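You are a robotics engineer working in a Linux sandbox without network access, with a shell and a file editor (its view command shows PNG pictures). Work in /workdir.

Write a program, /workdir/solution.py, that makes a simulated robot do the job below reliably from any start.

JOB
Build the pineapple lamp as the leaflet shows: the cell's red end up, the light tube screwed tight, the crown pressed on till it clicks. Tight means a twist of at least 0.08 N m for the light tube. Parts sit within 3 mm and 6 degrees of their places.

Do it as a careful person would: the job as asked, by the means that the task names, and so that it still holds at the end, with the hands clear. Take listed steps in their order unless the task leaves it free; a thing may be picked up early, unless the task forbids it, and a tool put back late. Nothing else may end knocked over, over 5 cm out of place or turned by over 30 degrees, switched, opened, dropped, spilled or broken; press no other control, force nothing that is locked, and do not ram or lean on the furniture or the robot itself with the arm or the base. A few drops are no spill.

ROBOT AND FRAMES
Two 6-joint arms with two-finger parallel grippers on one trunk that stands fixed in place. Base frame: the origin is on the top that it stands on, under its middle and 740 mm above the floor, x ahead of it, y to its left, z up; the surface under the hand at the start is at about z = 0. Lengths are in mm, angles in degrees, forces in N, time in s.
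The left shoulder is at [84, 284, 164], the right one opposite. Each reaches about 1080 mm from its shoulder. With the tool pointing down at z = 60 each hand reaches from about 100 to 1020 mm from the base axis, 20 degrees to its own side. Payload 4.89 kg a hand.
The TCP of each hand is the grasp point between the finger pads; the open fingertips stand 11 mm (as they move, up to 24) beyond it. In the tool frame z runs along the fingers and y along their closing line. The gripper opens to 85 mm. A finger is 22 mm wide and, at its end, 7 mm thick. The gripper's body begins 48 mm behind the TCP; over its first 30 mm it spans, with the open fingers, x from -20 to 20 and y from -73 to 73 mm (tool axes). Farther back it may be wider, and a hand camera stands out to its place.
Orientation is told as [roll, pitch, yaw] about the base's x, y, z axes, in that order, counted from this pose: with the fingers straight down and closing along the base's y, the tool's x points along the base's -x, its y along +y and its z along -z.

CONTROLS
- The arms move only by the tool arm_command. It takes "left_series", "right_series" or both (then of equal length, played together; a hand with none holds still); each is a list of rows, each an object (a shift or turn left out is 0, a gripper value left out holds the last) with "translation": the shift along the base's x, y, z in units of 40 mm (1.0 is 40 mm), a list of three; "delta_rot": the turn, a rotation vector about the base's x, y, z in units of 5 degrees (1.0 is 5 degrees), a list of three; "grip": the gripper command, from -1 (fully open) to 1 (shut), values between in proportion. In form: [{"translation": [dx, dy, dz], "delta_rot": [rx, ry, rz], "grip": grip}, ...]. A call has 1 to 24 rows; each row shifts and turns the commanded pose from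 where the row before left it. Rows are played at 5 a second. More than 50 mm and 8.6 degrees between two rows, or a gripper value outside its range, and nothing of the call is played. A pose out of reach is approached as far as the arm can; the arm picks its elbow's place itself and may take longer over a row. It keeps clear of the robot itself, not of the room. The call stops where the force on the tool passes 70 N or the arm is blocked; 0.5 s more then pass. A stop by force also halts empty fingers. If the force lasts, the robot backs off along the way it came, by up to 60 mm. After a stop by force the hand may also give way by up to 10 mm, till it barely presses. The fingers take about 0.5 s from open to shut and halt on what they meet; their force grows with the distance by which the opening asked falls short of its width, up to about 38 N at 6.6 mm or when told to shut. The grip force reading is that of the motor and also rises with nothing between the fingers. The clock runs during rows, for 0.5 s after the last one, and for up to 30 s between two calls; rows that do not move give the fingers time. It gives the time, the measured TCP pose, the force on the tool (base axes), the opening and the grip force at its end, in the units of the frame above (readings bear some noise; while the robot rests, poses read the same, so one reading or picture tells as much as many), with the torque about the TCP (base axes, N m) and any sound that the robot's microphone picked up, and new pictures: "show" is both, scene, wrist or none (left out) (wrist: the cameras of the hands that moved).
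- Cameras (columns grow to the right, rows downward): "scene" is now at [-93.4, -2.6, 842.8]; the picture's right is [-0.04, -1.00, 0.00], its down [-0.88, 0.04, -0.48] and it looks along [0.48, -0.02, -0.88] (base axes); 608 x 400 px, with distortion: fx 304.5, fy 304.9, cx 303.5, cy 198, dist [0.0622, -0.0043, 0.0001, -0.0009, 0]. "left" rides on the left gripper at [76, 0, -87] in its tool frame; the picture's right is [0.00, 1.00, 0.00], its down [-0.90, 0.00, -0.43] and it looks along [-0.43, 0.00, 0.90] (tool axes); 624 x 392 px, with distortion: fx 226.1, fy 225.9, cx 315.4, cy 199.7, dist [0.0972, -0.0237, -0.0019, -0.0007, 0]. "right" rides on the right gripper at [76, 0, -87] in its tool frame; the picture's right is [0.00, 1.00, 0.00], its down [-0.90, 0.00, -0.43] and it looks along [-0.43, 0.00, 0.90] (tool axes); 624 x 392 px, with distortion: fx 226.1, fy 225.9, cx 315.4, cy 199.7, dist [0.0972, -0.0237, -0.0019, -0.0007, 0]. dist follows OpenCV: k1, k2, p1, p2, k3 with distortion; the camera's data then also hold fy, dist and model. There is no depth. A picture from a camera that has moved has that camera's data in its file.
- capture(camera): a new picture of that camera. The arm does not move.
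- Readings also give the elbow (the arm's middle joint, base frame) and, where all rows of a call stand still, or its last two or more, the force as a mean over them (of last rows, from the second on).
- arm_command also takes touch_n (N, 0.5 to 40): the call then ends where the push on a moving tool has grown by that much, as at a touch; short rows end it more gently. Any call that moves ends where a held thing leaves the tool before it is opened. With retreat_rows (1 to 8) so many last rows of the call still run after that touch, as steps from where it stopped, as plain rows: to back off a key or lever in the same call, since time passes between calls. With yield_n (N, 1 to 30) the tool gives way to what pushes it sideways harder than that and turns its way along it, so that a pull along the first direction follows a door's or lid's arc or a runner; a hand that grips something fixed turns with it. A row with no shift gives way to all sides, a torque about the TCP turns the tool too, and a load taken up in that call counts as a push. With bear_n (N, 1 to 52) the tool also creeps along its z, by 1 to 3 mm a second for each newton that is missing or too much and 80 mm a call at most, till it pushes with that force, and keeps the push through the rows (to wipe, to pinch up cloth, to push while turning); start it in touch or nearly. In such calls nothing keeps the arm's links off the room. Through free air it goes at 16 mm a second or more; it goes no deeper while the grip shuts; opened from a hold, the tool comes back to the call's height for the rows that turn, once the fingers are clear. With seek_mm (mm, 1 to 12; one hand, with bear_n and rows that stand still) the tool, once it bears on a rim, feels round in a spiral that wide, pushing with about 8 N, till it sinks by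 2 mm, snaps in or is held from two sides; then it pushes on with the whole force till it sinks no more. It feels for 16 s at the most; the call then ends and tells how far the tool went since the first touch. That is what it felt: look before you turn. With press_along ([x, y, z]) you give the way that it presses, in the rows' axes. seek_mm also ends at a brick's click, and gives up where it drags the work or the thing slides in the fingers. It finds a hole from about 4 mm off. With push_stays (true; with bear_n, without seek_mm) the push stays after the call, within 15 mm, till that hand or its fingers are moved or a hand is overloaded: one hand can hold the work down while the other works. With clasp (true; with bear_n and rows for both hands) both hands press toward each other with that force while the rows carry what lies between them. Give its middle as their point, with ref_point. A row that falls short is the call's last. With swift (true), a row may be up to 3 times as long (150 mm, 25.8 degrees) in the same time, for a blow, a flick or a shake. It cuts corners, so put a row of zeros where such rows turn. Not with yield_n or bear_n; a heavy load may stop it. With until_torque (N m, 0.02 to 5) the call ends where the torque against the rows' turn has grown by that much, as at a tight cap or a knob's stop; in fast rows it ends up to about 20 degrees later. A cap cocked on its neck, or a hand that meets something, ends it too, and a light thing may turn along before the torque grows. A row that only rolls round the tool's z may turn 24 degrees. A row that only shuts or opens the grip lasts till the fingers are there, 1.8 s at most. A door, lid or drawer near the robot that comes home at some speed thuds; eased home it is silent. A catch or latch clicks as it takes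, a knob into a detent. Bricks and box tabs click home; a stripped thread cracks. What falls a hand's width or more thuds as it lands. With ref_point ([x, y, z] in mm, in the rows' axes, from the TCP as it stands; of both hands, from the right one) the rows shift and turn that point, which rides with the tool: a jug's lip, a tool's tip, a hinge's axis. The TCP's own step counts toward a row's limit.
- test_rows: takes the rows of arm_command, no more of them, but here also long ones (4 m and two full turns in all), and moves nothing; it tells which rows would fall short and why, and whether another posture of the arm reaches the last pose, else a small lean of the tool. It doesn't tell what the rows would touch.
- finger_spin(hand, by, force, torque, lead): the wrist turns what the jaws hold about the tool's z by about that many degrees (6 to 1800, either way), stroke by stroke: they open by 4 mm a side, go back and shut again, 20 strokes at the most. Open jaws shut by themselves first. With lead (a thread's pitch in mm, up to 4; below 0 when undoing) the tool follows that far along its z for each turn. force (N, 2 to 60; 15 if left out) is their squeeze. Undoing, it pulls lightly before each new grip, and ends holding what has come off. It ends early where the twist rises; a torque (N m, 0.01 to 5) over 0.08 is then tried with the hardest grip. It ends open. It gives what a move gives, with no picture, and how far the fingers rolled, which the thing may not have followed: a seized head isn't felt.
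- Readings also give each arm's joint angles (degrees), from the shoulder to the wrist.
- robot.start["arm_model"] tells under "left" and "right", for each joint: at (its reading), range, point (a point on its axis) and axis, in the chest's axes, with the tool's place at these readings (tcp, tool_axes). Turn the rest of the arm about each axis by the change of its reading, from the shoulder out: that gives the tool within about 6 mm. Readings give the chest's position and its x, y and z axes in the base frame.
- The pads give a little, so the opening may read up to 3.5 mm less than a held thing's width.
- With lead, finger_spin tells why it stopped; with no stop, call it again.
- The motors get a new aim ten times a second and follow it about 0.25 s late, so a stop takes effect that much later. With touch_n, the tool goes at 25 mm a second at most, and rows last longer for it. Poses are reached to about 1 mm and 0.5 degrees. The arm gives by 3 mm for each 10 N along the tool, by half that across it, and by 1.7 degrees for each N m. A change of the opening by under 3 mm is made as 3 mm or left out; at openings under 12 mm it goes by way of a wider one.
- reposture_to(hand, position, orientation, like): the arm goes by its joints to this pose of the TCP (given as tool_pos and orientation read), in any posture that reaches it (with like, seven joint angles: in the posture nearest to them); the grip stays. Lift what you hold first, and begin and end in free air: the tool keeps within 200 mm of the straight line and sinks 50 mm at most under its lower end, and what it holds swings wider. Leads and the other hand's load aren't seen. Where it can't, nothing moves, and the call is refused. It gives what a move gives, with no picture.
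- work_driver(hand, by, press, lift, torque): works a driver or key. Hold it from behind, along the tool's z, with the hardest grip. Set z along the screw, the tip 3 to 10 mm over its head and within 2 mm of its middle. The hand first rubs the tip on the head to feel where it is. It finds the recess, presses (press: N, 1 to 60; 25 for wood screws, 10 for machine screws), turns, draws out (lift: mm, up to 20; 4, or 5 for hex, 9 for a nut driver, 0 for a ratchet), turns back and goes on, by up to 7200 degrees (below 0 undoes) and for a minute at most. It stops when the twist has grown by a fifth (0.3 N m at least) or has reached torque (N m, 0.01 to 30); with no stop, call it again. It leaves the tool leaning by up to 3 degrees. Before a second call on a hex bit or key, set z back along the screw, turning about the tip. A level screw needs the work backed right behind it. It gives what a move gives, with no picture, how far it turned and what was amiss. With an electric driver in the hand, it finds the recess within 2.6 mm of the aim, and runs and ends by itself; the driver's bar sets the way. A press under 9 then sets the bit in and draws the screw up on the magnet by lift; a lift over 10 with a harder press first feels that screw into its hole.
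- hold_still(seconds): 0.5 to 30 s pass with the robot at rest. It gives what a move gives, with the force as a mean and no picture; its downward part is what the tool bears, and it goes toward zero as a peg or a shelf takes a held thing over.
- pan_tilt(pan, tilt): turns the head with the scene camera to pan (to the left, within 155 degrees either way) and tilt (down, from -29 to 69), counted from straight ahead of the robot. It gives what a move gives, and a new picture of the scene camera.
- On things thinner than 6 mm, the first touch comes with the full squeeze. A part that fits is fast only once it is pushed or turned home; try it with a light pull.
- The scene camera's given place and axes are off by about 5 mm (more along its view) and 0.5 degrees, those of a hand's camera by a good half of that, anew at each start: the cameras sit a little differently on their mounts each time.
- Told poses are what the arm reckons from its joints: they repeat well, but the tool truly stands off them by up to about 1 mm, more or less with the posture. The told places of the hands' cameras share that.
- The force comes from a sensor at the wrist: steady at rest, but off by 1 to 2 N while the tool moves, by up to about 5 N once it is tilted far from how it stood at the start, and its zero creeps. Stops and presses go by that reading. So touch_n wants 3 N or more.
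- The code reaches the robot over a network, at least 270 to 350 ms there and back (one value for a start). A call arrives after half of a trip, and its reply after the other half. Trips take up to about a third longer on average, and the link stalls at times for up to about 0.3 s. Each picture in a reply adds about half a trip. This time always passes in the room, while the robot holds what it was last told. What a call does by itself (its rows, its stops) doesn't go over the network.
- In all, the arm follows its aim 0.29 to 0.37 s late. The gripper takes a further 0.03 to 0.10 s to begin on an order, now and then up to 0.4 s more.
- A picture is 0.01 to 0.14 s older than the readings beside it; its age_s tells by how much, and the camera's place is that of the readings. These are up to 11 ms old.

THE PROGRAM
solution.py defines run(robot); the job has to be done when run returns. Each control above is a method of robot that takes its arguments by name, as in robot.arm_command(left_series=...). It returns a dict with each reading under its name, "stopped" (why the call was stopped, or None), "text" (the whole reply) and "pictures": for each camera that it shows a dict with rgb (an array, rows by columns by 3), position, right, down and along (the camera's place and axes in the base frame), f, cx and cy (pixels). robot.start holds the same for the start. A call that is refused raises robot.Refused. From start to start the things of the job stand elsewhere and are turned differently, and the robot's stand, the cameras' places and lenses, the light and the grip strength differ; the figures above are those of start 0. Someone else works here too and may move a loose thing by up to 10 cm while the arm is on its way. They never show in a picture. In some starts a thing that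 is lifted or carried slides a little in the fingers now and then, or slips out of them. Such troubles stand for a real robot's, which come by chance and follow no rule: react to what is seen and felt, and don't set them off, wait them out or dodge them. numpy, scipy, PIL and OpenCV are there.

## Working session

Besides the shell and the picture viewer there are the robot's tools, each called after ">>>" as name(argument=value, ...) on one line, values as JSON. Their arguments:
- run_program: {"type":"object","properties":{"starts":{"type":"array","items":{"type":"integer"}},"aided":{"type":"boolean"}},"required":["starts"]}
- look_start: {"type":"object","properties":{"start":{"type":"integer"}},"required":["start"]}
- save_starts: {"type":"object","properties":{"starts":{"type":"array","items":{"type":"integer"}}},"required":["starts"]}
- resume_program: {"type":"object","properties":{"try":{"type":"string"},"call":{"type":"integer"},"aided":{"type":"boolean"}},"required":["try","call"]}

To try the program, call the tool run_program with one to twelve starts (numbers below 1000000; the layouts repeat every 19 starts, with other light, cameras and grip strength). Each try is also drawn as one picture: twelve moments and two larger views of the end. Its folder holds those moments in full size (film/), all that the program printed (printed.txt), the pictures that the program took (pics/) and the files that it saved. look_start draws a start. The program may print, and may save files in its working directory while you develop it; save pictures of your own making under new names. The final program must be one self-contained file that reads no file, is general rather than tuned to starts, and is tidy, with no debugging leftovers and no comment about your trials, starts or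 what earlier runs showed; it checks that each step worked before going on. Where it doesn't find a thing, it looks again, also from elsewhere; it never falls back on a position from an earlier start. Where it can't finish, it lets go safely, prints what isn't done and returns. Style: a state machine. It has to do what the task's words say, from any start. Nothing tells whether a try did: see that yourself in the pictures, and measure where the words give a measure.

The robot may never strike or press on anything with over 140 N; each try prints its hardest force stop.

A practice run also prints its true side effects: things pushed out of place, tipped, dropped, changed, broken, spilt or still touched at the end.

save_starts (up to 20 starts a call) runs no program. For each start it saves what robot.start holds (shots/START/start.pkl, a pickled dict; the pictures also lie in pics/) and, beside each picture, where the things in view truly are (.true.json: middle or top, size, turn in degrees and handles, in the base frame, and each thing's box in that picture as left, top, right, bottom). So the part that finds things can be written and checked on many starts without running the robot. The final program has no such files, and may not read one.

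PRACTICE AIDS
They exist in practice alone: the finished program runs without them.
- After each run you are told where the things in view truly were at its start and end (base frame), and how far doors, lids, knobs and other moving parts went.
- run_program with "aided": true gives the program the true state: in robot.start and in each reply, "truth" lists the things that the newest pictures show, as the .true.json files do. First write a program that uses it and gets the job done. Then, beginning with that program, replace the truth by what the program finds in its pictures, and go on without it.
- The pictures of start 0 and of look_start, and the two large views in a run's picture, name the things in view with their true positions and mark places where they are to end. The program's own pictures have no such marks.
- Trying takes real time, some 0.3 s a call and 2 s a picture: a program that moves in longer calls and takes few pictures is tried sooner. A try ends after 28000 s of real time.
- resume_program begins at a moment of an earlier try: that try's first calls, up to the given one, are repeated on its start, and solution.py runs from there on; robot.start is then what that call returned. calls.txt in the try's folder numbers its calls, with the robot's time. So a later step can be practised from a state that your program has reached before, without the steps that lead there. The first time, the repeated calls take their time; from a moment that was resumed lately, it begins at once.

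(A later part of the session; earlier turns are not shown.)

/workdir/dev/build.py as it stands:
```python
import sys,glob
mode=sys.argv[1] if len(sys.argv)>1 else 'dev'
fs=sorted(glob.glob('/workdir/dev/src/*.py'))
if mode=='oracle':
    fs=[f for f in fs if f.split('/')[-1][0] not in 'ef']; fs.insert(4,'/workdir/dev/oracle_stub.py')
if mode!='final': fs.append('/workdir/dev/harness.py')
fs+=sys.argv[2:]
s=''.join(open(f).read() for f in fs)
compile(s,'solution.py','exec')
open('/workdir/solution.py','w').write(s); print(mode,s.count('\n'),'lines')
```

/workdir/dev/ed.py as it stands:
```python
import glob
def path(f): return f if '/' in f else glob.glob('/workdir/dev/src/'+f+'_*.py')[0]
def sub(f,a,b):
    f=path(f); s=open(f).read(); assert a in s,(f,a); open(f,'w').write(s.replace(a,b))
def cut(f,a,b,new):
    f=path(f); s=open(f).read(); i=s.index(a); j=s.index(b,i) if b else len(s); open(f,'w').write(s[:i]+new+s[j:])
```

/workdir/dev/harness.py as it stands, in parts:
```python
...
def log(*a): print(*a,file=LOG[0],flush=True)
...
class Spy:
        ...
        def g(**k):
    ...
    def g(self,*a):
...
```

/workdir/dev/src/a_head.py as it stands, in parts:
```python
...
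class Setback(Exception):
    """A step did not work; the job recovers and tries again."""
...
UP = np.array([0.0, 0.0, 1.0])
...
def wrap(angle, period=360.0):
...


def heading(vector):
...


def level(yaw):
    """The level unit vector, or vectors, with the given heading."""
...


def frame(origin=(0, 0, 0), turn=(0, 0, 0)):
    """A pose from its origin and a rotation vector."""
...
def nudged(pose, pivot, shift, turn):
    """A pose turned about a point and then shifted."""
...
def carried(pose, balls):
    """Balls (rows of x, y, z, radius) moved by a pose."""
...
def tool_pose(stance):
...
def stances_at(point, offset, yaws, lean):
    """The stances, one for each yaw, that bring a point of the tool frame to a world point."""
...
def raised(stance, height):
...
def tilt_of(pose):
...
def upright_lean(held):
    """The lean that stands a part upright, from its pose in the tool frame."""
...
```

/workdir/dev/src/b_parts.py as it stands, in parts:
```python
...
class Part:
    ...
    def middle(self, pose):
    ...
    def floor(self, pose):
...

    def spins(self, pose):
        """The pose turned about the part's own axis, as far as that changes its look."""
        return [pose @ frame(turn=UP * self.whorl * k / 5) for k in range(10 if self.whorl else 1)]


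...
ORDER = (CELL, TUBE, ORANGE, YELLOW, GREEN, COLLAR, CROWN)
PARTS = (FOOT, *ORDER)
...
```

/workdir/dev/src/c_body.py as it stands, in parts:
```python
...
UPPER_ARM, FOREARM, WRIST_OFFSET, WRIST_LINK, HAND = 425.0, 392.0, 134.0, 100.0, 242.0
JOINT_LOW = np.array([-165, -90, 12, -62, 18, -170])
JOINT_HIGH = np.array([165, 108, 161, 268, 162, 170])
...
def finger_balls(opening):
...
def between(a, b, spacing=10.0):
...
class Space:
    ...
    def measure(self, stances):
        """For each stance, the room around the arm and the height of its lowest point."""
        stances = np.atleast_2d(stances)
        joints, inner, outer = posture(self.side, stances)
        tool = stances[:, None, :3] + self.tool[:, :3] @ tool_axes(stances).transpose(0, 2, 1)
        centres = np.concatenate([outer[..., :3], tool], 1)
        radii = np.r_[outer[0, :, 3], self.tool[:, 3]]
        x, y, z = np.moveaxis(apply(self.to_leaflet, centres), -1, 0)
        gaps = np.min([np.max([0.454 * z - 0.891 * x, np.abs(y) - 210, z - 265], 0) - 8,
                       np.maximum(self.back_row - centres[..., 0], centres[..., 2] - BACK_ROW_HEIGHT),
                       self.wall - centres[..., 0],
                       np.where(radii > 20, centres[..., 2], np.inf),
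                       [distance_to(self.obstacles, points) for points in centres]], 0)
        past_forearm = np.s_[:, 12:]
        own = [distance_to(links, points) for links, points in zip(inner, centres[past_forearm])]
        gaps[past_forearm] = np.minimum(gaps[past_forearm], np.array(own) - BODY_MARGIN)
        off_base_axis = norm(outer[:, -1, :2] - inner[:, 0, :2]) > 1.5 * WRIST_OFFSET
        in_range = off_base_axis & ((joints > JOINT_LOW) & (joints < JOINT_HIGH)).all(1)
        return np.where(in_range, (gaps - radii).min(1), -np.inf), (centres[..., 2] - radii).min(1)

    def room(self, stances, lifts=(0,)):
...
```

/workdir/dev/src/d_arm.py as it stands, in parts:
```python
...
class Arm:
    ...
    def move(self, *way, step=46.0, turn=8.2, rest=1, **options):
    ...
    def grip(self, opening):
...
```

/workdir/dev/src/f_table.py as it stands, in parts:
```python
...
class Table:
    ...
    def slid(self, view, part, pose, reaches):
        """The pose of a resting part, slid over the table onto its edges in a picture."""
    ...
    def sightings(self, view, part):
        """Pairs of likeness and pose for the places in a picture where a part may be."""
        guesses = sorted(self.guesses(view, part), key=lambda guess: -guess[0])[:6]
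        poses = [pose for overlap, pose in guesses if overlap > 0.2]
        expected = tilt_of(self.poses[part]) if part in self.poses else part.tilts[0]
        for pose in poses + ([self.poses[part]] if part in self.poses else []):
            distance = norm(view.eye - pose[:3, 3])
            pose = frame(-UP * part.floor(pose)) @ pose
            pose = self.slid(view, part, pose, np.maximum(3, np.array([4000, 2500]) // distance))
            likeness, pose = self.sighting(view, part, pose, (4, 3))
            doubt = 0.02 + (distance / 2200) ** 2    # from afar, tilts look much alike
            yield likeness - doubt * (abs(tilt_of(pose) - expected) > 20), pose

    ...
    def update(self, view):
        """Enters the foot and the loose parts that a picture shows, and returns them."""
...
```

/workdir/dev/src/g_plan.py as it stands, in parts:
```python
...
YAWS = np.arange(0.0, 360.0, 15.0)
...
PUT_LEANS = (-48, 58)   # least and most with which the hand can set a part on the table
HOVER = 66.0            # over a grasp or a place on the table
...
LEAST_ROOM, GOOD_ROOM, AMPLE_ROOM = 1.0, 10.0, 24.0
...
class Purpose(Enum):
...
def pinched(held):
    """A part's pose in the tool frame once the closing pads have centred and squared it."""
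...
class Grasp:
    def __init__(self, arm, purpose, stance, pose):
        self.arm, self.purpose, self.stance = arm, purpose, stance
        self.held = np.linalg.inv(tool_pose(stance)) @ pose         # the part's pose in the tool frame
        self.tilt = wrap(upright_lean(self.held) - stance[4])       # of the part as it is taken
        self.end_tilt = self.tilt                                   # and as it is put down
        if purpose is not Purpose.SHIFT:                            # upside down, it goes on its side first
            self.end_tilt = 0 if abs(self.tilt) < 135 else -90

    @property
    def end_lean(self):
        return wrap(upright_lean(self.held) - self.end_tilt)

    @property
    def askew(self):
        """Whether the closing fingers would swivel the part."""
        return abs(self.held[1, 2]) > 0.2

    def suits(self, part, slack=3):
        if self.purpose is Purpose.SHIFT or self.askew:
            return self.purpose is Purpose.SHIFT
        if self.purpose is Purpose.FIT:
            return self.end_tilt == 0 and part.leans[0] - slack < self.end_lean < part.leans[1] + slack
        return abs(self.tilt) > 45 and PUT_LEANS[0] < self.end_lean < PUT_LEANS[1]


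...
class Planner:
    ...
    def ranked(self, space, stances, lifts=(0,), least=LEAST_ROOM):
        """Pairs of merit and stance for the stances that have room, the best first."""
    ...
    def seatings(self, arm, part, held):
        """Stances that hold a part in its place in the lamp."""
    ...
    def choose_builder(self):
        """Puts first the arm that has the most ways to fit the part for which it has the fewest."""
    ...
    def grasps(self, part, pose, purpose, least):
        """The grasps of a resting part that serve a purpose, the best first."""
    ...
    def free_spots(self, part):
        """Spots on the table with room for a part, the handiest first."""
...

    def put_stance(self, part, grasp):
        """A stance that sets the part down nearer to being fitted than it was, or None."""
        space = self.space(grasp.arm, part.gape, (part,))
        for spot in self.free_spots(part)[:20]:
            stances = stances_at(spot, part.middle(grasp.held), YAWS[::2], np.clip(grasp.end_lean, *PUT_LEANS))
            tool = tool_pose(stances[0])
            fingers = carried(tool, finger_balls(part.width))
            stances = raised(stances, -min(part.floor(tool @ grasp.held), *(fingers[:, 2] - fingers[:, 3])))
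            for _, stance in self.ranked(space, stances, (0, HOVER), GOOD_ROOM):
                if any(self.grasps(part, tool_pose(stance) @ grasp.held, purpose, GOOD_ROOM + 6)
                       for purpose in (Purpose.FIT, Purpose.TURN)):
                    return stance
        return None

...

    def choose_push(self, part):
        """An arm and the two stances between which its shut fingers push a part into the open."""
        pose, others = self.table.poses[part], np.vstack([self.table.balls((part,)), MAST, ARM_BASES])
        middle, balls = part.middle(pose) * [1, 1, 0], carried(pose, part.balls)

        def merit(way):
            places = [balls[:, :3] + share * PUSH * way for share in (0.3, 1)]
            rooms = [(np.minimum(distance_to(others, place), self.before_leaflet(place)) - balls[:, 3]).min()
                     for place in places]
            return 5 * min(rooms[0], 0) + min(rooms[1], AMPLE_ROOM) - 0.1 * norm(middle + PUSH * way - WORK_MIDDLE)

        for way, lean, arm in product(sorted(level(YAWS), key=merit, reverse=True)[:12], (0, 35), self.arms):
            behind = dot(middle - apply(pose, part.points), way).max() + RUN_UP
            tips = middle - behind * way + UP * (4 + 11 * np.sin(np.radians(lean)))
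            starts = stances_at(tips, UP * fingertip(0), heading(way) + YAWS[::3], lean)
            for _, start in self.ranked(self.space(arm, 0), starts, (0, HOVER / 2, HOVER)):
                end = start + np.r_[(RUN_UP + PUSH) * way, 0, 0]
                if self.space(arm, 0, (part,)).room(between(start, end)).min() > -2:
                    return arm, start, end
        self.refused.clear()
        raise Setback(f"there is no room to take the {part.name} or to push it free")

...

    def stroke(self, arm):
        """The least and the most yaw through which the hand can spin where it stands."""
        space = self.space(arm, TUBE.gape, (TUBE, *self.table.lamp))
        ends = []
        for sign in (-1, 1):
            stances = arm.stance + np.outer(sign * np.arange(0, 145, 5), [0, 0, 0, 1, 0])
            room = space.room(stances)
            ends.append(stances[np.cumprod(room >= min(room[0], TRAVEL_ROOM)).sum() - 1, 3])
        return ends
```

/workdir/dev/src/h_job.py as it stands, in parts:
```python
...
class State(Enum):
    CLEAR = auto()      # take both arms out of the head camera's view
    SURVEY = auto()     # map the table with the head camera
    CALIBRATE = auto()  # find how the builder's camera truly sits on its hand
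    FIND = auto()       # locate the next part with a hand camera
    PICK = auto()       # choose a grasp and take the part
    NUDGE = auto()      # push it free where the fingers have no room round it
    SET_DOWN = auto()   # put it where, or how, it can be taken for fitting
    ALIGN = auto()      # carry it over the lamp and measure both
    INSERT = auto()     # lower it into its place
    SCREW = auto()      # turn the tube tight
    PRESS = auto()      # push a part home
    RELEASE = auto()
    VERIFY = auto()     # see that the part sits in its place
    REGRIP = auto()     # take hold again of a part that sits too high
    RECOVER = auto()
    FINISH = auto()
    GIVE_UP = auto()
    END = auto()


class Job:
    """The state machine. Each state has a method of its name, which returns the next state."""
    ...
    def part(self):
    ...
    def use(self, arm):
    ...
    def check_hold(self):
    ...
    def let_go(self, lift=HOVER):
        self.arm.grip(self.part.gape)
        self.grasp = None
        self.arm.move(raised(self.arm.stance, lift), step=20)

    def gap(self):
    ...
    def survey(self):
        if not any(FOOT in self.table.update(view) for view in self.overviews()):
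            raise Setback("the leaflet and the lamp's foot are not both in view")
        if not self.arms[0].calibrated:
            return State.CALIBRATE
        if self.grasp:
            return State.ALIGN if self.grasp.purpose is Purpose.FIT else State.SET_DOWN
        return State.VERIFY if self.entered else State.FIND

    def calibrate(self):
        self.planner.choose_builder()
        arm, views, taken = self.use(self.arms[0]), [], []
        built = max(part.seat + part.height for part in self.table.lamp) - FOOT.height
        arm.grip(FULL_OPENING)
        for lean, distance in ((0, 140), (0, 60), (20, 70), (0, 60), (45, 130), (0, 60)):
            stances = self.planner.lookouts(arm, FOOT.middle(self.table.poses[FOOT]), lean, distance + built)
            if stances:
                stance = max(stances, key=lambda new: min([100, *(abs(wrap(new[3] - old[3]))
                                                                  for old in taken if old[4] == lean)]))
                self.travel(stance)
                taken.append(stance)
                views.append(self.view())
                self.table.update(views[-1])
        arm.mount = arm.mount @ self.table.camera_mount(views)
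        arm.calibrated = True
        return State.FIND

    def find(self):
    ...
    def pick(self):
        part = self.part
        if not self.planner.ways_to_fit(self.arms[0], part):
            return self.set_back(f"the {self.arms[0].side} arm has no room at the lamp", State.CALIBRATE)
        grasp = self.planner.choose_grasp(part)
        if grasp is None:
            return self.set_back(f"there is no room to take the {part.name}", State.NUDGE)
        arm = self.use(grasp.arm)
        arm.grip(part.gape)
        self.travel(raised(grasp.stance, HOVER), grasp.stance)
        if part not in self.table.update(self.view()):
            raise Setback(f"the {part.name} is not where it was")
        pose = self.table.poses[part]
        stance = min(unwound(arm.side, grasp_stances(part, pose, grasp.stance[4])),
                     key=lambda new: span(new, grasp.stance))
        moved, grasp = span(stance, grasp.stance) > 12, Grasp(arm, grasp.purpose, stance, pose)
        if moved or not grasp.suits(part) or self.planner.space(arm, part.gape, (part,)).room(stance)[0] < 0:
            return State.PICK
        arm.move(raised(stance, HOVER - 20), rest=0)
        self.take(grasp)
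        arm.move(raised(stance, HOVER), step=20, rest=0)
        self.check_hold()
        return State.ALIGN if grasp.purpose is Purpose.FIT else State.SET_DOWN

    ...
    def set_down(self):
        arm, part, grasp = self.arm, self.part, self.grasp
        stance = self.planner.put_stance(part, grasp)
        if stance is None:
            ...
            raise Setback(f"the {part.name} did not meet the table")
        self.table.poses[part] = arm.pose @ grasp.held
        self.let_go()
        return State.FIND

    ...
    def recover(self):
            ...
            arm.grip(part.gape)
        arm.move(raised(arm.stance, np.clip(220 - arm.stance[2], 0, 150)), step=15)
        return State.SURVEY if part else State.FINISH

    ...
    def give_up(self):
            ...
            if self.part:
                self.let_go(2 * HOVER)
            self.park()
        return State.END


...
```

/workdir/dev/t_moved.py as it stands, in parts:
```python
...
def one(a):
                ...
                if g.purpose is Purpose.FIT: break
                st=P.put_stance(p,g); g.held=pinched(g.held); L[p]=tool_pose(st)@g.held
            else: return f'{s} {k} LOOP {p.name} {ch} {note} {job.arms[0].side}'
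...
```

View /workdir/v/m.png

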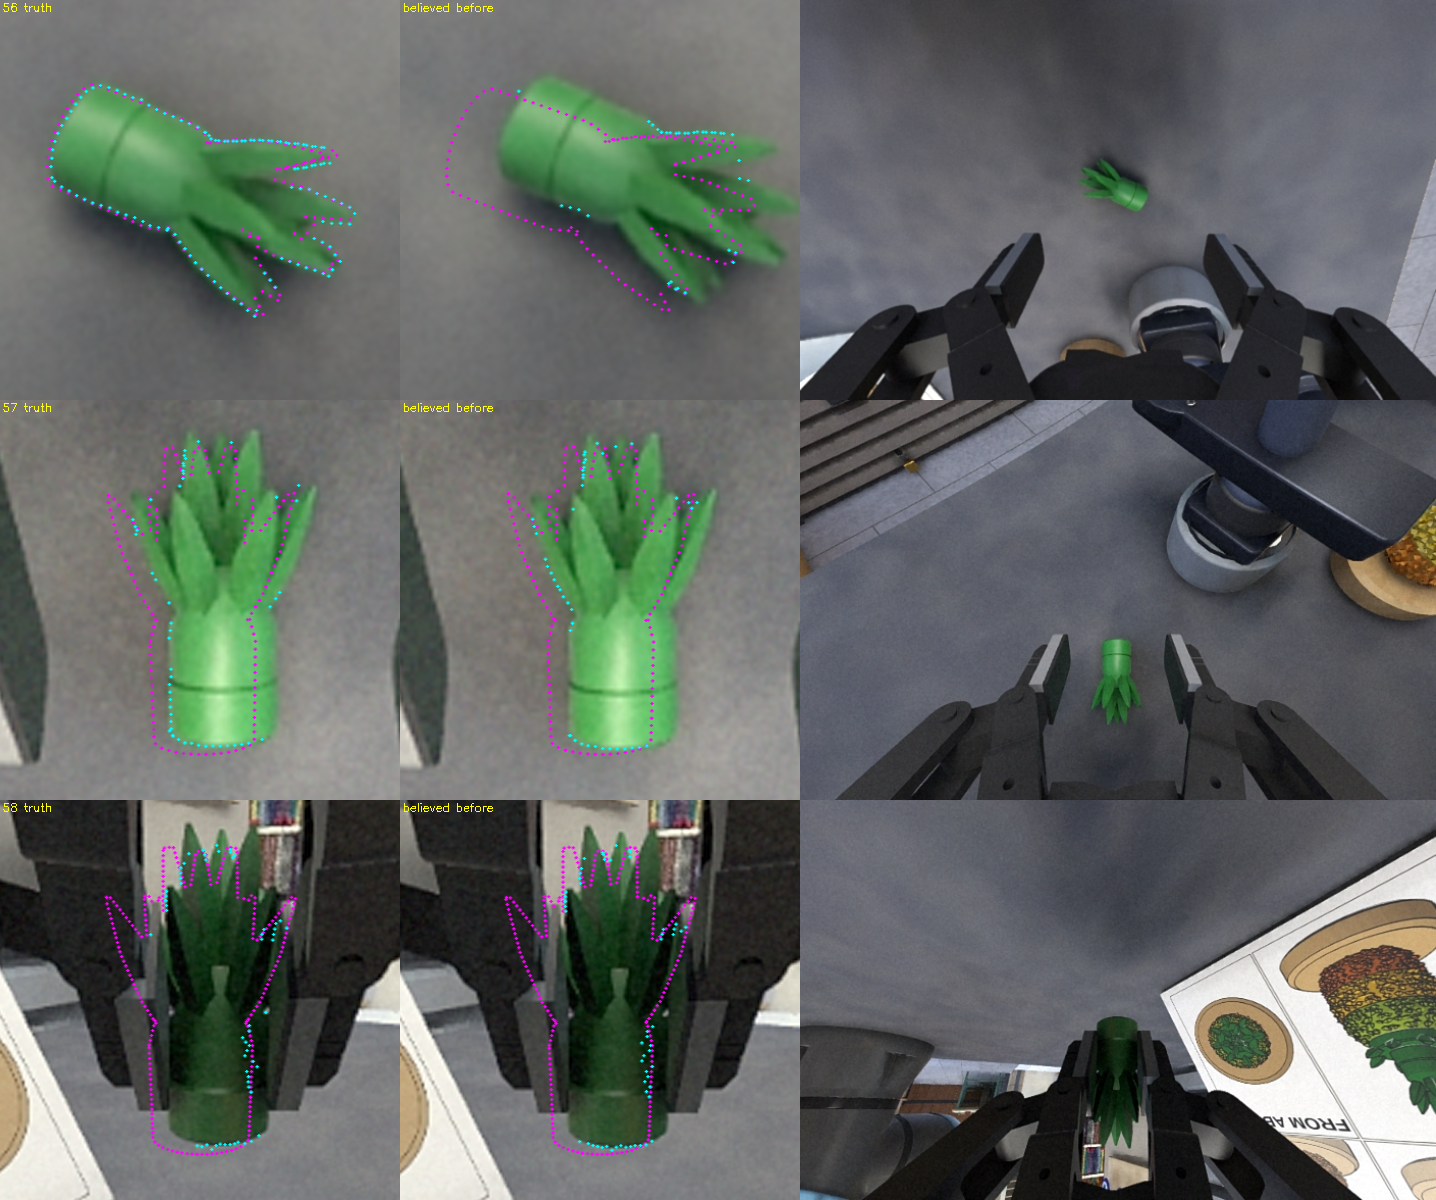

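```bash
cd /workdir/dev && export OMP_NUM_THREADS=1 && cp -r src /tmp/src_before_021 && python - <<'E'
from ed import *
# parts
sub('b','''    def spins(self, pose):''','''    def let_down(self, pose):
        """The pose in which it comes to rest when it is let go on the table."""
        tipping = min((tilt - tilt_of(pose) for tilt in self.tilts), key=abs)
        pose = nudged(pose, self.middle(pose), 0, tipping * level(heading(pose[:3, 2]) + 90))
        return frame(-UP * self.floor(pose)) @ pose

    def spins(self, pose):''')
sub('f','''            pose = frame(-UP * part.floor(pose)) @ pose
            pose = self.slid(view, part, pose, np.maximum''','''            pose = self.slid(view, part, part.let_down(pose), np.maximum''')
# body: the reach that is left counts as room
sub('c','''        """For each stance, the room around the arm and the height of its lowest point."""''',
'''        """For each stance, the room around the arm (no more than its spare reach) and its lowest point's height."""''')
sub('c','''        return np.where(in_range, (gaps - radii).min(1), -np.inf), (centres[..., 2] - radii).min(1)
''','''        spare_reach = (UPPER_ARM + FOREARM) * (1 - np.cos(np.radians(joints[:, 2] / 2))) - 5
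        room = np.minimum((gaps - radii).min(1), spare_reach)
        return np.where(in_range, room, -np.inf), (centres[..., 2] - radii).min(1)
''')
sub('c','JOINT_LOW = np.array([-165, -90, 12,','JOINT_LOW = np.array([-165, -90, 5,')
# planning
sub('g','''    @property
    def askew(self):''','''    @property
    def put_leans(self):
        """The leans with which the part may be put down: as meant, nearly so, or else as it was taken."""
        eased = self.end_lean - np.sign(self.end_lean) * np.array([0, 6, 12])
        as_taken = np.clip(wrap(upright_lean(self.held) - self.tilt), -35, 45)
        return [*eased[(eased > PUT_LEANS[0]) & (eased < PUT_LEANS[1])], as_taken]

    @property
    def askew(self):''')
cut('g','    def put_stance(','    def choose_push(','''    def put_stances(self, part, grasp, leans):
        """Stances that set the part down where it can well be taken for fitting or turning, the best first."""
        space = self.space(grasp.arm, part.gape, (part,))
        for lean, spot in product(leans, self.free_spots(part)[:20]):
            stances = stances_at(spot, part.middle(grasp.held), YAWS[::2], lean)
            tool = tool_pose(stances[0])
            fingers = carried(tool, finger_balls(part.width))
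            stances = raised(stances, -min(part.floor(tool @ grasp.held), *(fingers[:, 2] - fingers[:, 3])))
            for _, stance in self.ranked(space, stances, (0, HOVER), GOOD_ROOM):
                pose = part.let_down(tool_pose(stance) @ grasp.held)
                if any(self.grasps(part, pose, purpose, GOOD_ROOM + 6) for purpose in (Purpose.FIT, Purpose.TURN)):
                    yield stance

    def choose_grasp(self, part):
        """The most direct way to get a part onto the lamp, or None. A tight one comes last."""
        for least, purpose in product((GOOD_ROOM, LEAST_ROOM), Purpose):
            for grasp in self.grasps(part, self.table.poses[part], purpose, least)[:4]:
                if (self.seatings(grasp.arm, part, grasp.held) if purpose is Purpose.FIT
                        else next(self.put_stances(part, grasp, [grasp.end_lean]), None) is not None):
                    return grasp
        return None

''')
sub('g','''    def stroke(self, arm):''','''    def way_up(self, arm):
        """The stance as far over the present one as is needed to clear the lamp, or as the arm can reach."""
        stances = np.linspace(arm.stance, raised(arm.stance, np.clip(220 - arm.stance[2], 0, 150)), 16)
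        room = self.space(arm, arm.opening, PARTS).room(stances)
        return stances[np.cumprod(room[1:] >= min(room[0] - 1, LEAST_ROOM)).sum()]

    def stroke(self, arm):''')
# job
sub('h','''    CALIBRATE = auto()  # find how the builder's camera truly sits on its hand
''','''    APPOINT = auto()    # choose the arm that builds
    CALIBRATE = auto()  # find how a camera truly sits on its hand
''')
sub('h','''        if not self.arms[0].calibrated:
            return State.CALIBRATE
''','''        if not self.arms[0].calibrated:
            return State.APPOINT
''')
sub('h','''    def calibrate(self):
        self.planner.choose_builder()
        arm, views, taken = self.use(self.arms[0]), [], []
''','''    def appoint(self):
        self.planner.choose_builder()
        self.use(self.arms[0])
        return State.CALIBRATE

    def calibrate(self):
        arm, views, taken = self.arm, [], []
        helping = arm is not self.arms[0]
        arm.calibrated = helping    # should this fail, the arm that only fetches does without
''')
sub('h','''        arm.calibrated = True
        return State.FIND
''','''        arm.calibrated = True
        return State.PICK if helping else State.FIND
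''')
sub('h','has no room at the lamp", State.CALIBRATE)','has no room at the lamp", State.APPOINT)')
sub('h','''        arm = self.use(grasp.arm)
        arm.grip(part.gape)
''','''        arm = self.use(grasp.arm)
        if not arm.calibrated:
            return State.CALIBRATE
        arm.grip(part.gape)
''')
sub('h','stance = self.planner.put_stance(part, grasp)','stance = next(self.planner.put_stances(part, grasp, grasp.put_leans), None)')
sub('h','''        self.table.poses[part] = arm.pose @ grasp.held
        self.let_go()''','''        self.table.poses[part] = part.let_down(arm.pose @ grasp.held)
        self.let_go()''')
sub('h','arm.move(raised(arm.stance, np.clip(220 - arm.stance[2], 0, 150)), step=15)','arm.move(self.planner.way_up(arm), step=15)')
sub('h','''                self.let_go(2 * HOVER)
''','''                self.arm.grip(self.part.gape)
                self.grasp = None
                self.arm.move(self.planner.way_up(self.arm), step=15)
''')
sub('./t_moved.py','st=P.put_stance(p,g); g.held=pinched(g.held); L[p]=tool_pose(st)@g.held','g.held=pinched(g.held); st=next(P.put_stances(p,g,g.put_leans)); L[p]=p.let_down(tool_pose(st)@g.held)')
E
cat t_plan.py; python build.py dev; time python t_moved.py none 1; time python t_moved.py foot 8 rechoose; time python t_moved.py drop 6
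```

```text
import sys,time,pickle; sys.path.insert(0,'dev')
exec(open('solution.py').read())
import layouts
class R: pass
for s in range(19):
    t0=time.time()
    r=R(); r.start=pickle.load(open(f'shots/{s}/start.pkl','rb'))
    job=Job(r); L=layouts.layout(globals(),s); job.table.leaflet=L.pop(LEAFLET); job.table.poses=L
    job.planner.choose_builder(); line=f'{s:2d} {job.arms[0].side[0]} '
    for p in ORDER:
        if p not in L: line+='|   ?       '; continue
        try:
            g=job.planner.choose_grasp(p); line+=f'|{g.purpose.name[0]}{g.arm.side[0]}{g.stance[4]:4.0f} r{job.planner.space(g.arm,p.gape,(p,)).room(g.stance,(0,33,66))[0]:3.0f}'
            sp=job.planner.space(g.arm,p.gape); w=sp.route(parked(g.arm.side),raised(g.stance,HOVER)); line+=str(len(w)) if w else 'X'
        except Setback: line+='|  NONE     '
        L[p]=L[FOOT]@frame(UP*p.seat); job.table.lamp.append(p)
    print(line,f'{time.time()-t0:.1f}')
dev 1764 lines
0 of 19

0 of 152

0 of 114

real	0m13.946s
user	0m24.353s
sys	0m0.211s

real	2m15.281s
user	4m22.852s
sys	0m0.385s

real	1m39.312s
user	3m12.378s
sys	0m0.287s
```

```bash
cd /workdir/dev && export OMP_NUM_THREADS=1 && grep -h -B4 "^!! .*between the pads" ../runs/01[89]*/log.txt ../runs/020*/log.txt | cut -c1-150 | head -70
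cat > x_drop.py <<'E'


# ---- practice-only fault injection: lets go of parts at various moments
import random
PLAN={}
_init=Job.__init__
def init(self,robot):
    _init(self,robot); rng=random.Random(int(robot.start['pictures']['scene']['rgb'].sum()))
    PLAN.update({p:rng.choice(MODES) for p in ORDER}); print({p.name:m for p,m in PLAN.items()})
Job.__init__=init
MODES=['tilt','tilt','mid','in','none']
def drop(self,mode):
    if PLAN.get(self.part)!=mode: return
    del PLAN[self.part]; log('#### forced drop',mode,self.part.name); a=self.arm
    if mode=='tilt':
        for d in ((-45,25) if a.stance[4]>20 else (35,-30,20)):
            s=a.stance+[0,0,0,0,d]
            if self.planner.space(a,self.part.gape,(self.part,)).room(between(a.stance,s)).min()>5: a.move(s); break
    a.grip(self.part.gape); a.grip(0); 
    if mode=='in': raise Setback('forced')
    self.check_hold()
def hook(name,mode):
    f=getattr(Job,name)
    def g(self): drop(self,mode); return f(self)
    setattr(Job,name,g)
hook('align','tilt'); hook('insert','mid'); hook('press','in'); hook('screw','in')
E
python build.py dev x_drop.py
```

```text
   update 4 leaflet [524.  34.] []
   179 t345 r n1 [301.7, -136.3, 70.7] [0.1, 0.2, 59.8] F [-0.1, -0.4, 1.0] T [0.05, -0.04, 0.02] o 72.3 0.1  
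   180 t348 r n11 touch_n=5 [301.3, -136.3, 24.7] [0.1, 0.1, 59.8] F [0.9, 0.2, 1.5] T [-0.02, 0.09, 0.03] o 72.3 0.1  
   181 t349 r n1 [301.3, -136.3, 24.7] [0.1, 0.1, 59.8] F [0.9, 0.0, 1.4] T [0.0, 0.11, 0.04] o 0.0 34.6  
!! the yellow ring is not between the pads
--
   update 2 leaflet [522.  95.] []
   174 t355 r n1 [276.3, 233.3, 71.0] [0.2, -0.1, 59.8] F [-0.5, 0.4, 0.0] T [-0.07, -0.08, 0.0] o 72.3 0.0  
   175 t358 r n11 touch_n=5 [276.2, 233.2, 25.4] [0.2, -0.1, 59.8] F [0.7, 0.0, 0.1] T [-0.02, 0.09, 0.02] o 72.3 0.0  
   176 t360 r n1 [276.3, 233.2, 25.5] [0.2, -0.1, 60.2] F [0.2, -0.6, 0.5] T [0.08, 0.02, 0.01] o 0.0 32.7  
!! the yellow ring is not between the pads
--
   update 3 leaflet [534.  88.] []
   174 t334 l n1 [385.1, -74.2, 71.2] [-0.1, 0.2, -45.0] F [0.2, -0.3, 0.1] T [0.04, 0.05, 0.01] o 72.6 0.1  
   175 t338 l n11 touch_n=5 [385.1, -74.6, 24.6] [-0.1, 0.1, -45.0] F [0.0, -0.2, -0.1] T [0.03, 0.01, 0.0] o 72.6 0.0  
   176 t339 l n1 [385.1, -74.6, 24.5] [-0.1, 0.1, -45.0] F [0.1, 0.1, -0.1] T [0.0, 0.02, 0.0] o 0.0 34.7  
!! the yellow ring is not between the pads
--
   update 4 leaflet [551.  52.] []
   176 t362 l n1 [331.5, 187.5, 70.7] [0.0, 0.3, -14.9] F [0.7, 0.3, -0.2] T [-0.06, 0.09, -0.02] o 72.4 0.1  
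   177 t365 l n11 touch_n=5 [331.4, 187.3, 23.8] [0.0, 0.2, -14.9] F [0.3, 0.4, 0.3] T [-0.07, 0.06, -0.01] o 72.4 0.1  
   178 t367 l n1 [331.4, 187.3, 23.9] [0.0, 0.2, -14.9] F [0.2, 0.3, 0.0] T [-0.04, 0.03, -0.01] o 0.0 34.2  
!! the yellow ring is not between the pads
dev 1790 lines
```

>>> run_program(starts=[7,11,1,5,9,14], aided=true)

```text
start 7: the program ran to its end; ended at 841 s after 416 calls; force stops 0; side effects: none; picture: runs/022_start7/film.png
truly, at the start (base frame, mm): lamp foot middle [297.0, 126.0, 17.0], turned 52.0 degrees; lamp cell middle [335.0, 336.0, 25.0], turned -158.0 degrees; orange crystal ring middle [255.0, -157.0, 12.0], turned 111.0 degrees; yellow crystal ring middle [359.0, -1.0, 12.0], turned 38.0 degrees; green crystal ring middle [355.0, 256.0, 12.0], turned -140.0 degrees; leaf collar middle [167.0, 109.0, 10.0], turned -103.0 degrees; leaf crown middle [89.0, 48.0, 15.0], turned 169.0 degrees; sealed bead pot middle [660.0, 560.0, 39.0], turned -90.0 degrees; leaflet middle [554.0, 223.0, 133.0], turned -93.0 degrees; sealed bead pot middle [640.0, 650.0, 39.0], turned -90.0 degrees; sealed bead pot middle [650.0, -310.0, 39.0], turned -90.0 degrees
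truly, at the end (base frame, mm): lamp foot middle [298.0, 127.0, 17.0], turned 48.0 degrees; orange crystal ring middle [298.0, 127.0, 36.0], turned -139.0 degrees; yellow crystal ring middle [298.0, 127.0, 60.0], turned 48.0 degrees; green crystal ring middle [297.0, 127.0, 84.0], turned -140.0 degrees; leaf collar middle [298.0, 127.0, 106.0], turned -77.0 degrees; leaf crown middle [298.0, 127.0, 137.0], turned -167.0 degrees
{'cell': 'none', 'light tube': 'none', 'orange ring': 'mid', 'yellow ring': 'tilt', 'green ring': 'none', 'leaf collar': 'tilt', 'leaf crown': 'in'}
The cell is fitted.
The light tube is fitted.
Setback: the orange ring is not between the pads
Setback: the right arm stopped: stopped in row 4 (right hand): the held thing left the tool; the commanded pose is now the measured one
The orange ring is fitted.
Setback: the yellow ring is not between the pads
The yellow ring is fitted.
The green ring is fitted.
Setback: the leaf collar is not between the pads
The leaf collar is fitted.
Setback: the right arm stopped: stopped in row 4 (right hand): the held thing left the tool; the commanded pose is now the measured one
Setback: forced
Setback: the leaf crown is not home
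The leaf crown is fitted.
The lamp is built.
calls 416 real 968 cpu 74

start 11: the program ran to its end; ended at 575 s after 252 calls; force stops 0; side effects: none; picture: runs/022_start11/film.png
truly, at the start (base frame, mm): lamp foot middle [122.0, 83.0, 17.0], turned 109.0 degrees; lamp cell middle [269.0, 117.0, 25.0], turned 131.0 degrees; orange crystal ring middle [251.0, -186.0, 12.0], turned 53.0 degrees; yellow crystal ring middle [278.0, 29.0, 12.0], turned 48.0 degrees; green crystal ring middle [111.0, -62.0, 12.0], turned 119.0 degrees; leaf collar middle [141.0, 243.0, 10.0], turned 16.0 degrees; leaf crown middle [26.0, -162.0, 15.0], turned 48.0 degrees; leaflet middle [456.0, 155.0, 133.0], turned -93.0 degrees; sealed bead pot middle [540.0, 600.0, 39.0], turned -90.0 degrees; sealed bead pot middle [560.0, 510.0, 39.0], turned -90.0 degrees; sealed bead pot middle [530.0, 880.0, 39.0], turned -90.0 degrees; sealed bead pot middle [550.0, -360.0, 39.0], turned -90.0 degrees
truly, at the end (base frame, mm): lamp foot middle [123.0, 83.0, 17.0], turned 109.0 degrees; lamp cell middle [123.0, 83.0, 33.0], turned 146.0 degrees; orange crystal ring middle [251.0, -186.0, 12.0], turned 53.0 degrees; yellow crystal ring middle [278.0, 29.0, 12.0], turned 48.0 degrees; green crystal ring middle [111.0, -62.0, 12.0], turned 119.0 degrees; leaf collar middle [141.0, 243.0, 10.0], turned 16.0 degrees; light tube middle [131.0, 117.0, 71.0], turned -58.0 degrees; leaf crown middle [26.0, -162.0, 15.0], turned 48.0 degrees
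{'cell': 'in', 'light tube': 'mid', 'orange ring': 'none', 'yellow ring': 'in', 'green ring': 'mid', 'leaf collar': 'none', 'leaf crown': 'none'}
Setback: forced
Setback: the cell is not home
The cell is fitted.
Setback: the light tube is not between the pads
Setback: the light tube is not home
Setback: the light tube is not between the pads
Setback: the light tube is not home
Setback: the light tube is not between the pads
Setback: the light tube is not home
Setback: the light tube is not between the pads
Setback: the light tube is not home
Setback: the light tube is not between the pads
Setback: the light tube is not home
Setback: the light tube is not between the pads
Setback: the light tube is not home
Setback: the light tube is not between the pads
Not done: fitting the light tube, orange ring, yellow ring, green ring, leaf collar, leaf crown
calls 252 real 553 cpu 67

start 1: the program ran to its end; ended at 1194 s after 563 calls; force stops 0; side effects: none; picture: runs/022_start1/film.png
truly, at the start (base frame, mm): lamp foot middle [172.0, 205.0, 17.0], turned -100.0 degrees; lamp cell middle [292.0, 6.0, 25.0], turned -111.0 degrees; orange crystal ring middle [386.0, 15.0, 12.0], turned -165.0 degrees; yellow crystal ring middle [197.0, 21.0, 12.0], turned -154.0 degrees; green crystal ring middle [347.0, 104.0, 12.0], turned 46.0 degrees; leaf collar middle [402.0, 256.0, 10.0], turned -89.0 degrees; light tube middle [275.0, -167.0, 15.0], turned -174.0 degrees; leaf crown middle [420.0, -233.0, 15.0], turned 148.0 degrees; leaflet middle [632.0, 85.0, 133.0], turned -97.0 degrees; sealed bead pot middle [710.0, 410.0, 39.0], turned -90.0 degrees; sealed bead pot middle [690.0, 500.0, 39.0], turned -90.0 degrees; sealed bead pot middle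 [700.0, -460.0, 39.0], turned -90.0 degrees
truly, at the end (base frame, mm): 
{'cell': 'in', 'light tube': 'in', 'orange ring': 'tilt', 'yellow ring': 'tilt', 'green ring': 'in', 'leaf collar': 'mid', 'leaf crown': 'tilt'}
Setback: forced
Setback: the cell is not home
The cell is fitted.
Setback: forced
Setback: the light tube is not home
The light tube is fitted.
Setback: the orange ring is not between the pads
Setback: the orange ring is not between the pads
The orange ring is fitted.
Setback: the yellow ring is not between the pads
The yellow ring is fitted.
Setback: forced
Setback: the green ring is not home
The green ring is fitted.
Setback: the leaf collar is not between the pads
Setback: the leaf collar is not on the lamp
Setback: the leaf collar is not between the pads
Setback: the leaf collar is not between the pads
Setback: the leaf collar is not between the pads
Setback: the leaf collar is not between the pads
Setback: the leaf collar is not between the pads
Setback: the leaf collar is not between the pads
Setback: the leaf collar is not between the pads
Setback: the leaf collar is not between the pads
Setback: the leaf collar is not between the pads
Setback: the leaf collar is not between the pads
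Setback: the leaf collar is not between the pads
Not done: fitting the leaf collar, leaf crown
calls 563 real 1252 cpu 97

start 5: the program ran to its end; ended at 1403 s after 658 calls; force stops 0; side effects: none; picture: runs/022_start5/film.png
truly, at the start (base frame, mm): lamp foot middle [178.0, 85.0, 17.0], turned 66.0 degrees; lamp cell middle [114.0, 224.0, 25.0], turned -120.0 degrees; yellow crystal ring middle [308.0, 63.0, 12.0], turned -107.0 degrees; green crystal ring middle [240.0, -165.0, 12.0], turned 21.0 degrees; leaf collar middle [355.0, 201.0, 10.0], turned 8.0 degrees; light tube middle [331.0, -20.0, 15.0], turned -167.0 degrees; leaf crown middle [387.0, -196.0, 15.0], turned -167.0 degrees; leaflet middle [558.0, -3.0, 133.0], turned -93.0 degrees; sealed bead pot middle [600.0, -460.0, 39.0], turned -90.0 degrees; sealed bead pot middle [610.0, 410.0, 39.0], turned -90.0 degrees
truly, at the end (base frame, mm): lamp foot middle [159.0, 25.0, 17.0], turned 58.0 degrees; orange crystal ring middle [160.0, 26.0, 36.0], turned -59.0 degrees; yellow crystal ring middle [159.0, 25.0, 60.0], turned -67.0 degrees; green crystal ring middle [159.0, 25.0, 84.0], turned 47.0 degrees; leaf collar middle [181.0, 93.0, 8.0], turned 95.0 degrees; light tube middle [159.0, 25.0, 71.0], turned 61.0 degrees; leaf crown middle [387.0, -196.0, 15.0], turned -167.0 degrees
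{'cell': 'tilt', 'light tube': 'tilt', 'orange ring': 'tilt', 'yellow ring': 'tilt', 'green ring': 'tilt', 'leaf collar': 'mid', 'leaf crown': 'tilt'}
Setback: the cell is not between the pads
The cell is fitted.
Setback: the light tube is not between the pads
The light tube is fitted.
Setback: the orange ring is not between the pads
Setback: the orange ring has swivelled in the fingers
The orange ring is fitted.
Setback: the yellow ring is not between the pads
The yellow ring is fitted.
Setback: the green ring is not between the pads
The green ring is fitted.
Setback: the leaf collar is not between the pads
Setback: the leaf collar is not on the lamp
Setback: the leaf collar is not between the pads
Setback: the leaf collar is not between the pads
Setback: the leaf collar is not between the pads
Setback: the leaf collar is not between the pads
Setback: the leaf collar is not between the pads
Setback: the leaf collar is not between the pads
Setback: the leaf collar is not between the pads
Setback: the leaf collar is not between the pads
Setback: the leaf collar is not between the pads
Setback: the leaf collar is not between the pads
Setback: the leaf collar is not between the pads
Not done: fitting the leaf collar, leaf crown
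calls 658 real 1500 cpu 138

start 9: the program ran to its end; ended at 373 s after 147 calls; force stops 0; side effects: none; picture: runs/022_start9/film.png
truly, at the start (base frame, mm): lamp foot middle [199.0, 112.0, 17.0], turned 8.0 degrees; lamp cell middle [350.0, 59.0, 25.0], turned 129.0 degrees; orange crystal ring middle [400.0, -72.0, 12.0], turned 104.0 degrees; yellow crystal ring middle [276.0, 233.0, 12.0], turned -159.0 degrees; green crystal ring middle [418.0, -221.0, 12.0], turned 94.0 degrees; leaf collar middle [447.0, 313.0, 10.0], turned 125.0 degrees; light tube middle [378.0, 174.0, 15.0], turned 3.0 degrees; leaf crown middle [156.0, 6.0, 15.0], turned -139.0 degrees; leaflet middle [608.0, 97.0, 133.0], turned -89.0 degrees; sealed bead pot middle [710.0, 510.0, 39.0], turned -90.0 degrees; sealed bead pot middle [700.0, -360.0, 39.0], turned -90.0 degrees; sealed bead pot middle [690.0, 600.0, 39.0], turned -90.0 degrees
truly, at the end (base frame, mm): lamp foot middle [199.0, 112.0, 17.0], turned 8.0 degrees; lamp cell middle [217.0, 142.0, 49.0], turned 137.0 degrees; orange crystal ring middle [400.0, -72.0, 12.0], turned 104.0 degrees; yellow crystal ring middle [276.0, 233.0, 12.0], turned -159.0 degrees; green crystal ring middle [418.0, -221.0, 12.0], turned 94.0 degrees; leaf collar middle [447.0, 313.0, 10.0], turned 125.0 degrees; light tube middle [378.0, 174.0, 15.0], turned 3.0 degrees; leaf crown middle [156.0, 6.0, 15.0], turned -139.0 degrees
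{'cell': 'mid', 'light tube': 'mid', 'orange ring': 'tilt', 'yellow ring': 'tilt', 'green ring': 'tilt', 'leaf collar': 'none', 'leaf crown': 'in'}
Setback: the cell is not between the pads
Setback: the cell is not on the lamp
Setback: there is no room to take the cell
Setback: there is no room to take the cell or to push it free
Setback: there is no room to take the cell
Setback: there is no room to take the cell or to push it free
Setback: there is no room to take the cell
Setback: there is no room to take the cell or to push it free
Setback: there is no room to take the cell
Setback: there is no room to take the cell or to push it free
Setback: there is no room to take the cell
Setback: there is no room to take the cell or to push it free
Setback: there is no room to take the cell
Not done: fitting the cell, light tube, orange ring, yellow ring, green ring, leaf collar, leaf crown
calls 147 real 364 cpu 58

start 14: the program ran to its end; ended at 824 s after 418 calls; force stops 0; side effects: none; picture: runs/022_start14/film.png
truly, at the start (base frame, mm): lamp foot middle [185.0, 136.0, 17.0], turned -73.0 degrees; lamp cell middle [286.0, -11.0, 25.0], turned -141.0 degrees; orange crystal ring middle [403.0, -136.0, 12.0], turned -105.0 degrees; yellow crystal ring middle [409.0, -294.0, 12.0], turned -171.0 degrees; green crystal ring middle [417.0, 18.0, 12.0], turned 55.0 degrees; leaf collar middle [302.0, -317.0, 10.0], turned -119.0 degrees; light tube middle [299.0, 126.0, 15.0], turned -98.0 degrees; leaf crown middle [266.0, -127.0, 15.0], turned 148.0 degrees; sealed bead pot middle [690.0, 400.0, 39.0], turned -90.0 degrees; sealed bead pot middle [710.0, 310.0, 39.0], turned -90.0 degrees; leaflet middle [634.0, -40.0, 133.0],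 turned -95.0 degrees; sealed bead pot middle [680.0, 680.0, 39.0], turned -90.0 degrees
truly, at the end (base frame, mm): lamp foot middle [185.0, 136.0, 17.0], turned -76.0 degrees; orange crystal ring middle [185.0, 136.0, 36.0], turned -59.0 degrees; yellow crystal ring middle [186.0, 135.0, 60.0], turned -84.0 degrees; green crystal ring middle [185.0, 136.0, 84.0], turned 46.0 degrees; leaf collar middle [185.0, 135.0, 106.0], turned -75.0 degrees; leaf crown middle [185.0, 136.0, 137.0], turned -150.0 degrees
{'cell': 'none', 'light tube': 'none', 'orange ring': 'none', 'yellow ring': 'tilt', 'green ring': 'tilt', 'leaf collar': 'in', 'leaf crown': 'mid'}
The cell is fitted.
The light tube is fitted.
The orange ring is fitted.
Setback: the fingers met something on the way to the yellow ring
Setback: the yellow ring is not between the pads
The yellow ring is fitted.
Setback: the green ring is not between the pads
The green ring is fitted.
Setback: forced
Setback: the leaf collar is not home
The leaf collar is fitted.
Setback: the leaf crown is not between the pads
The leaf crown is fitted.
The lamp is built.
calls 418 real 958 cpu 76
```

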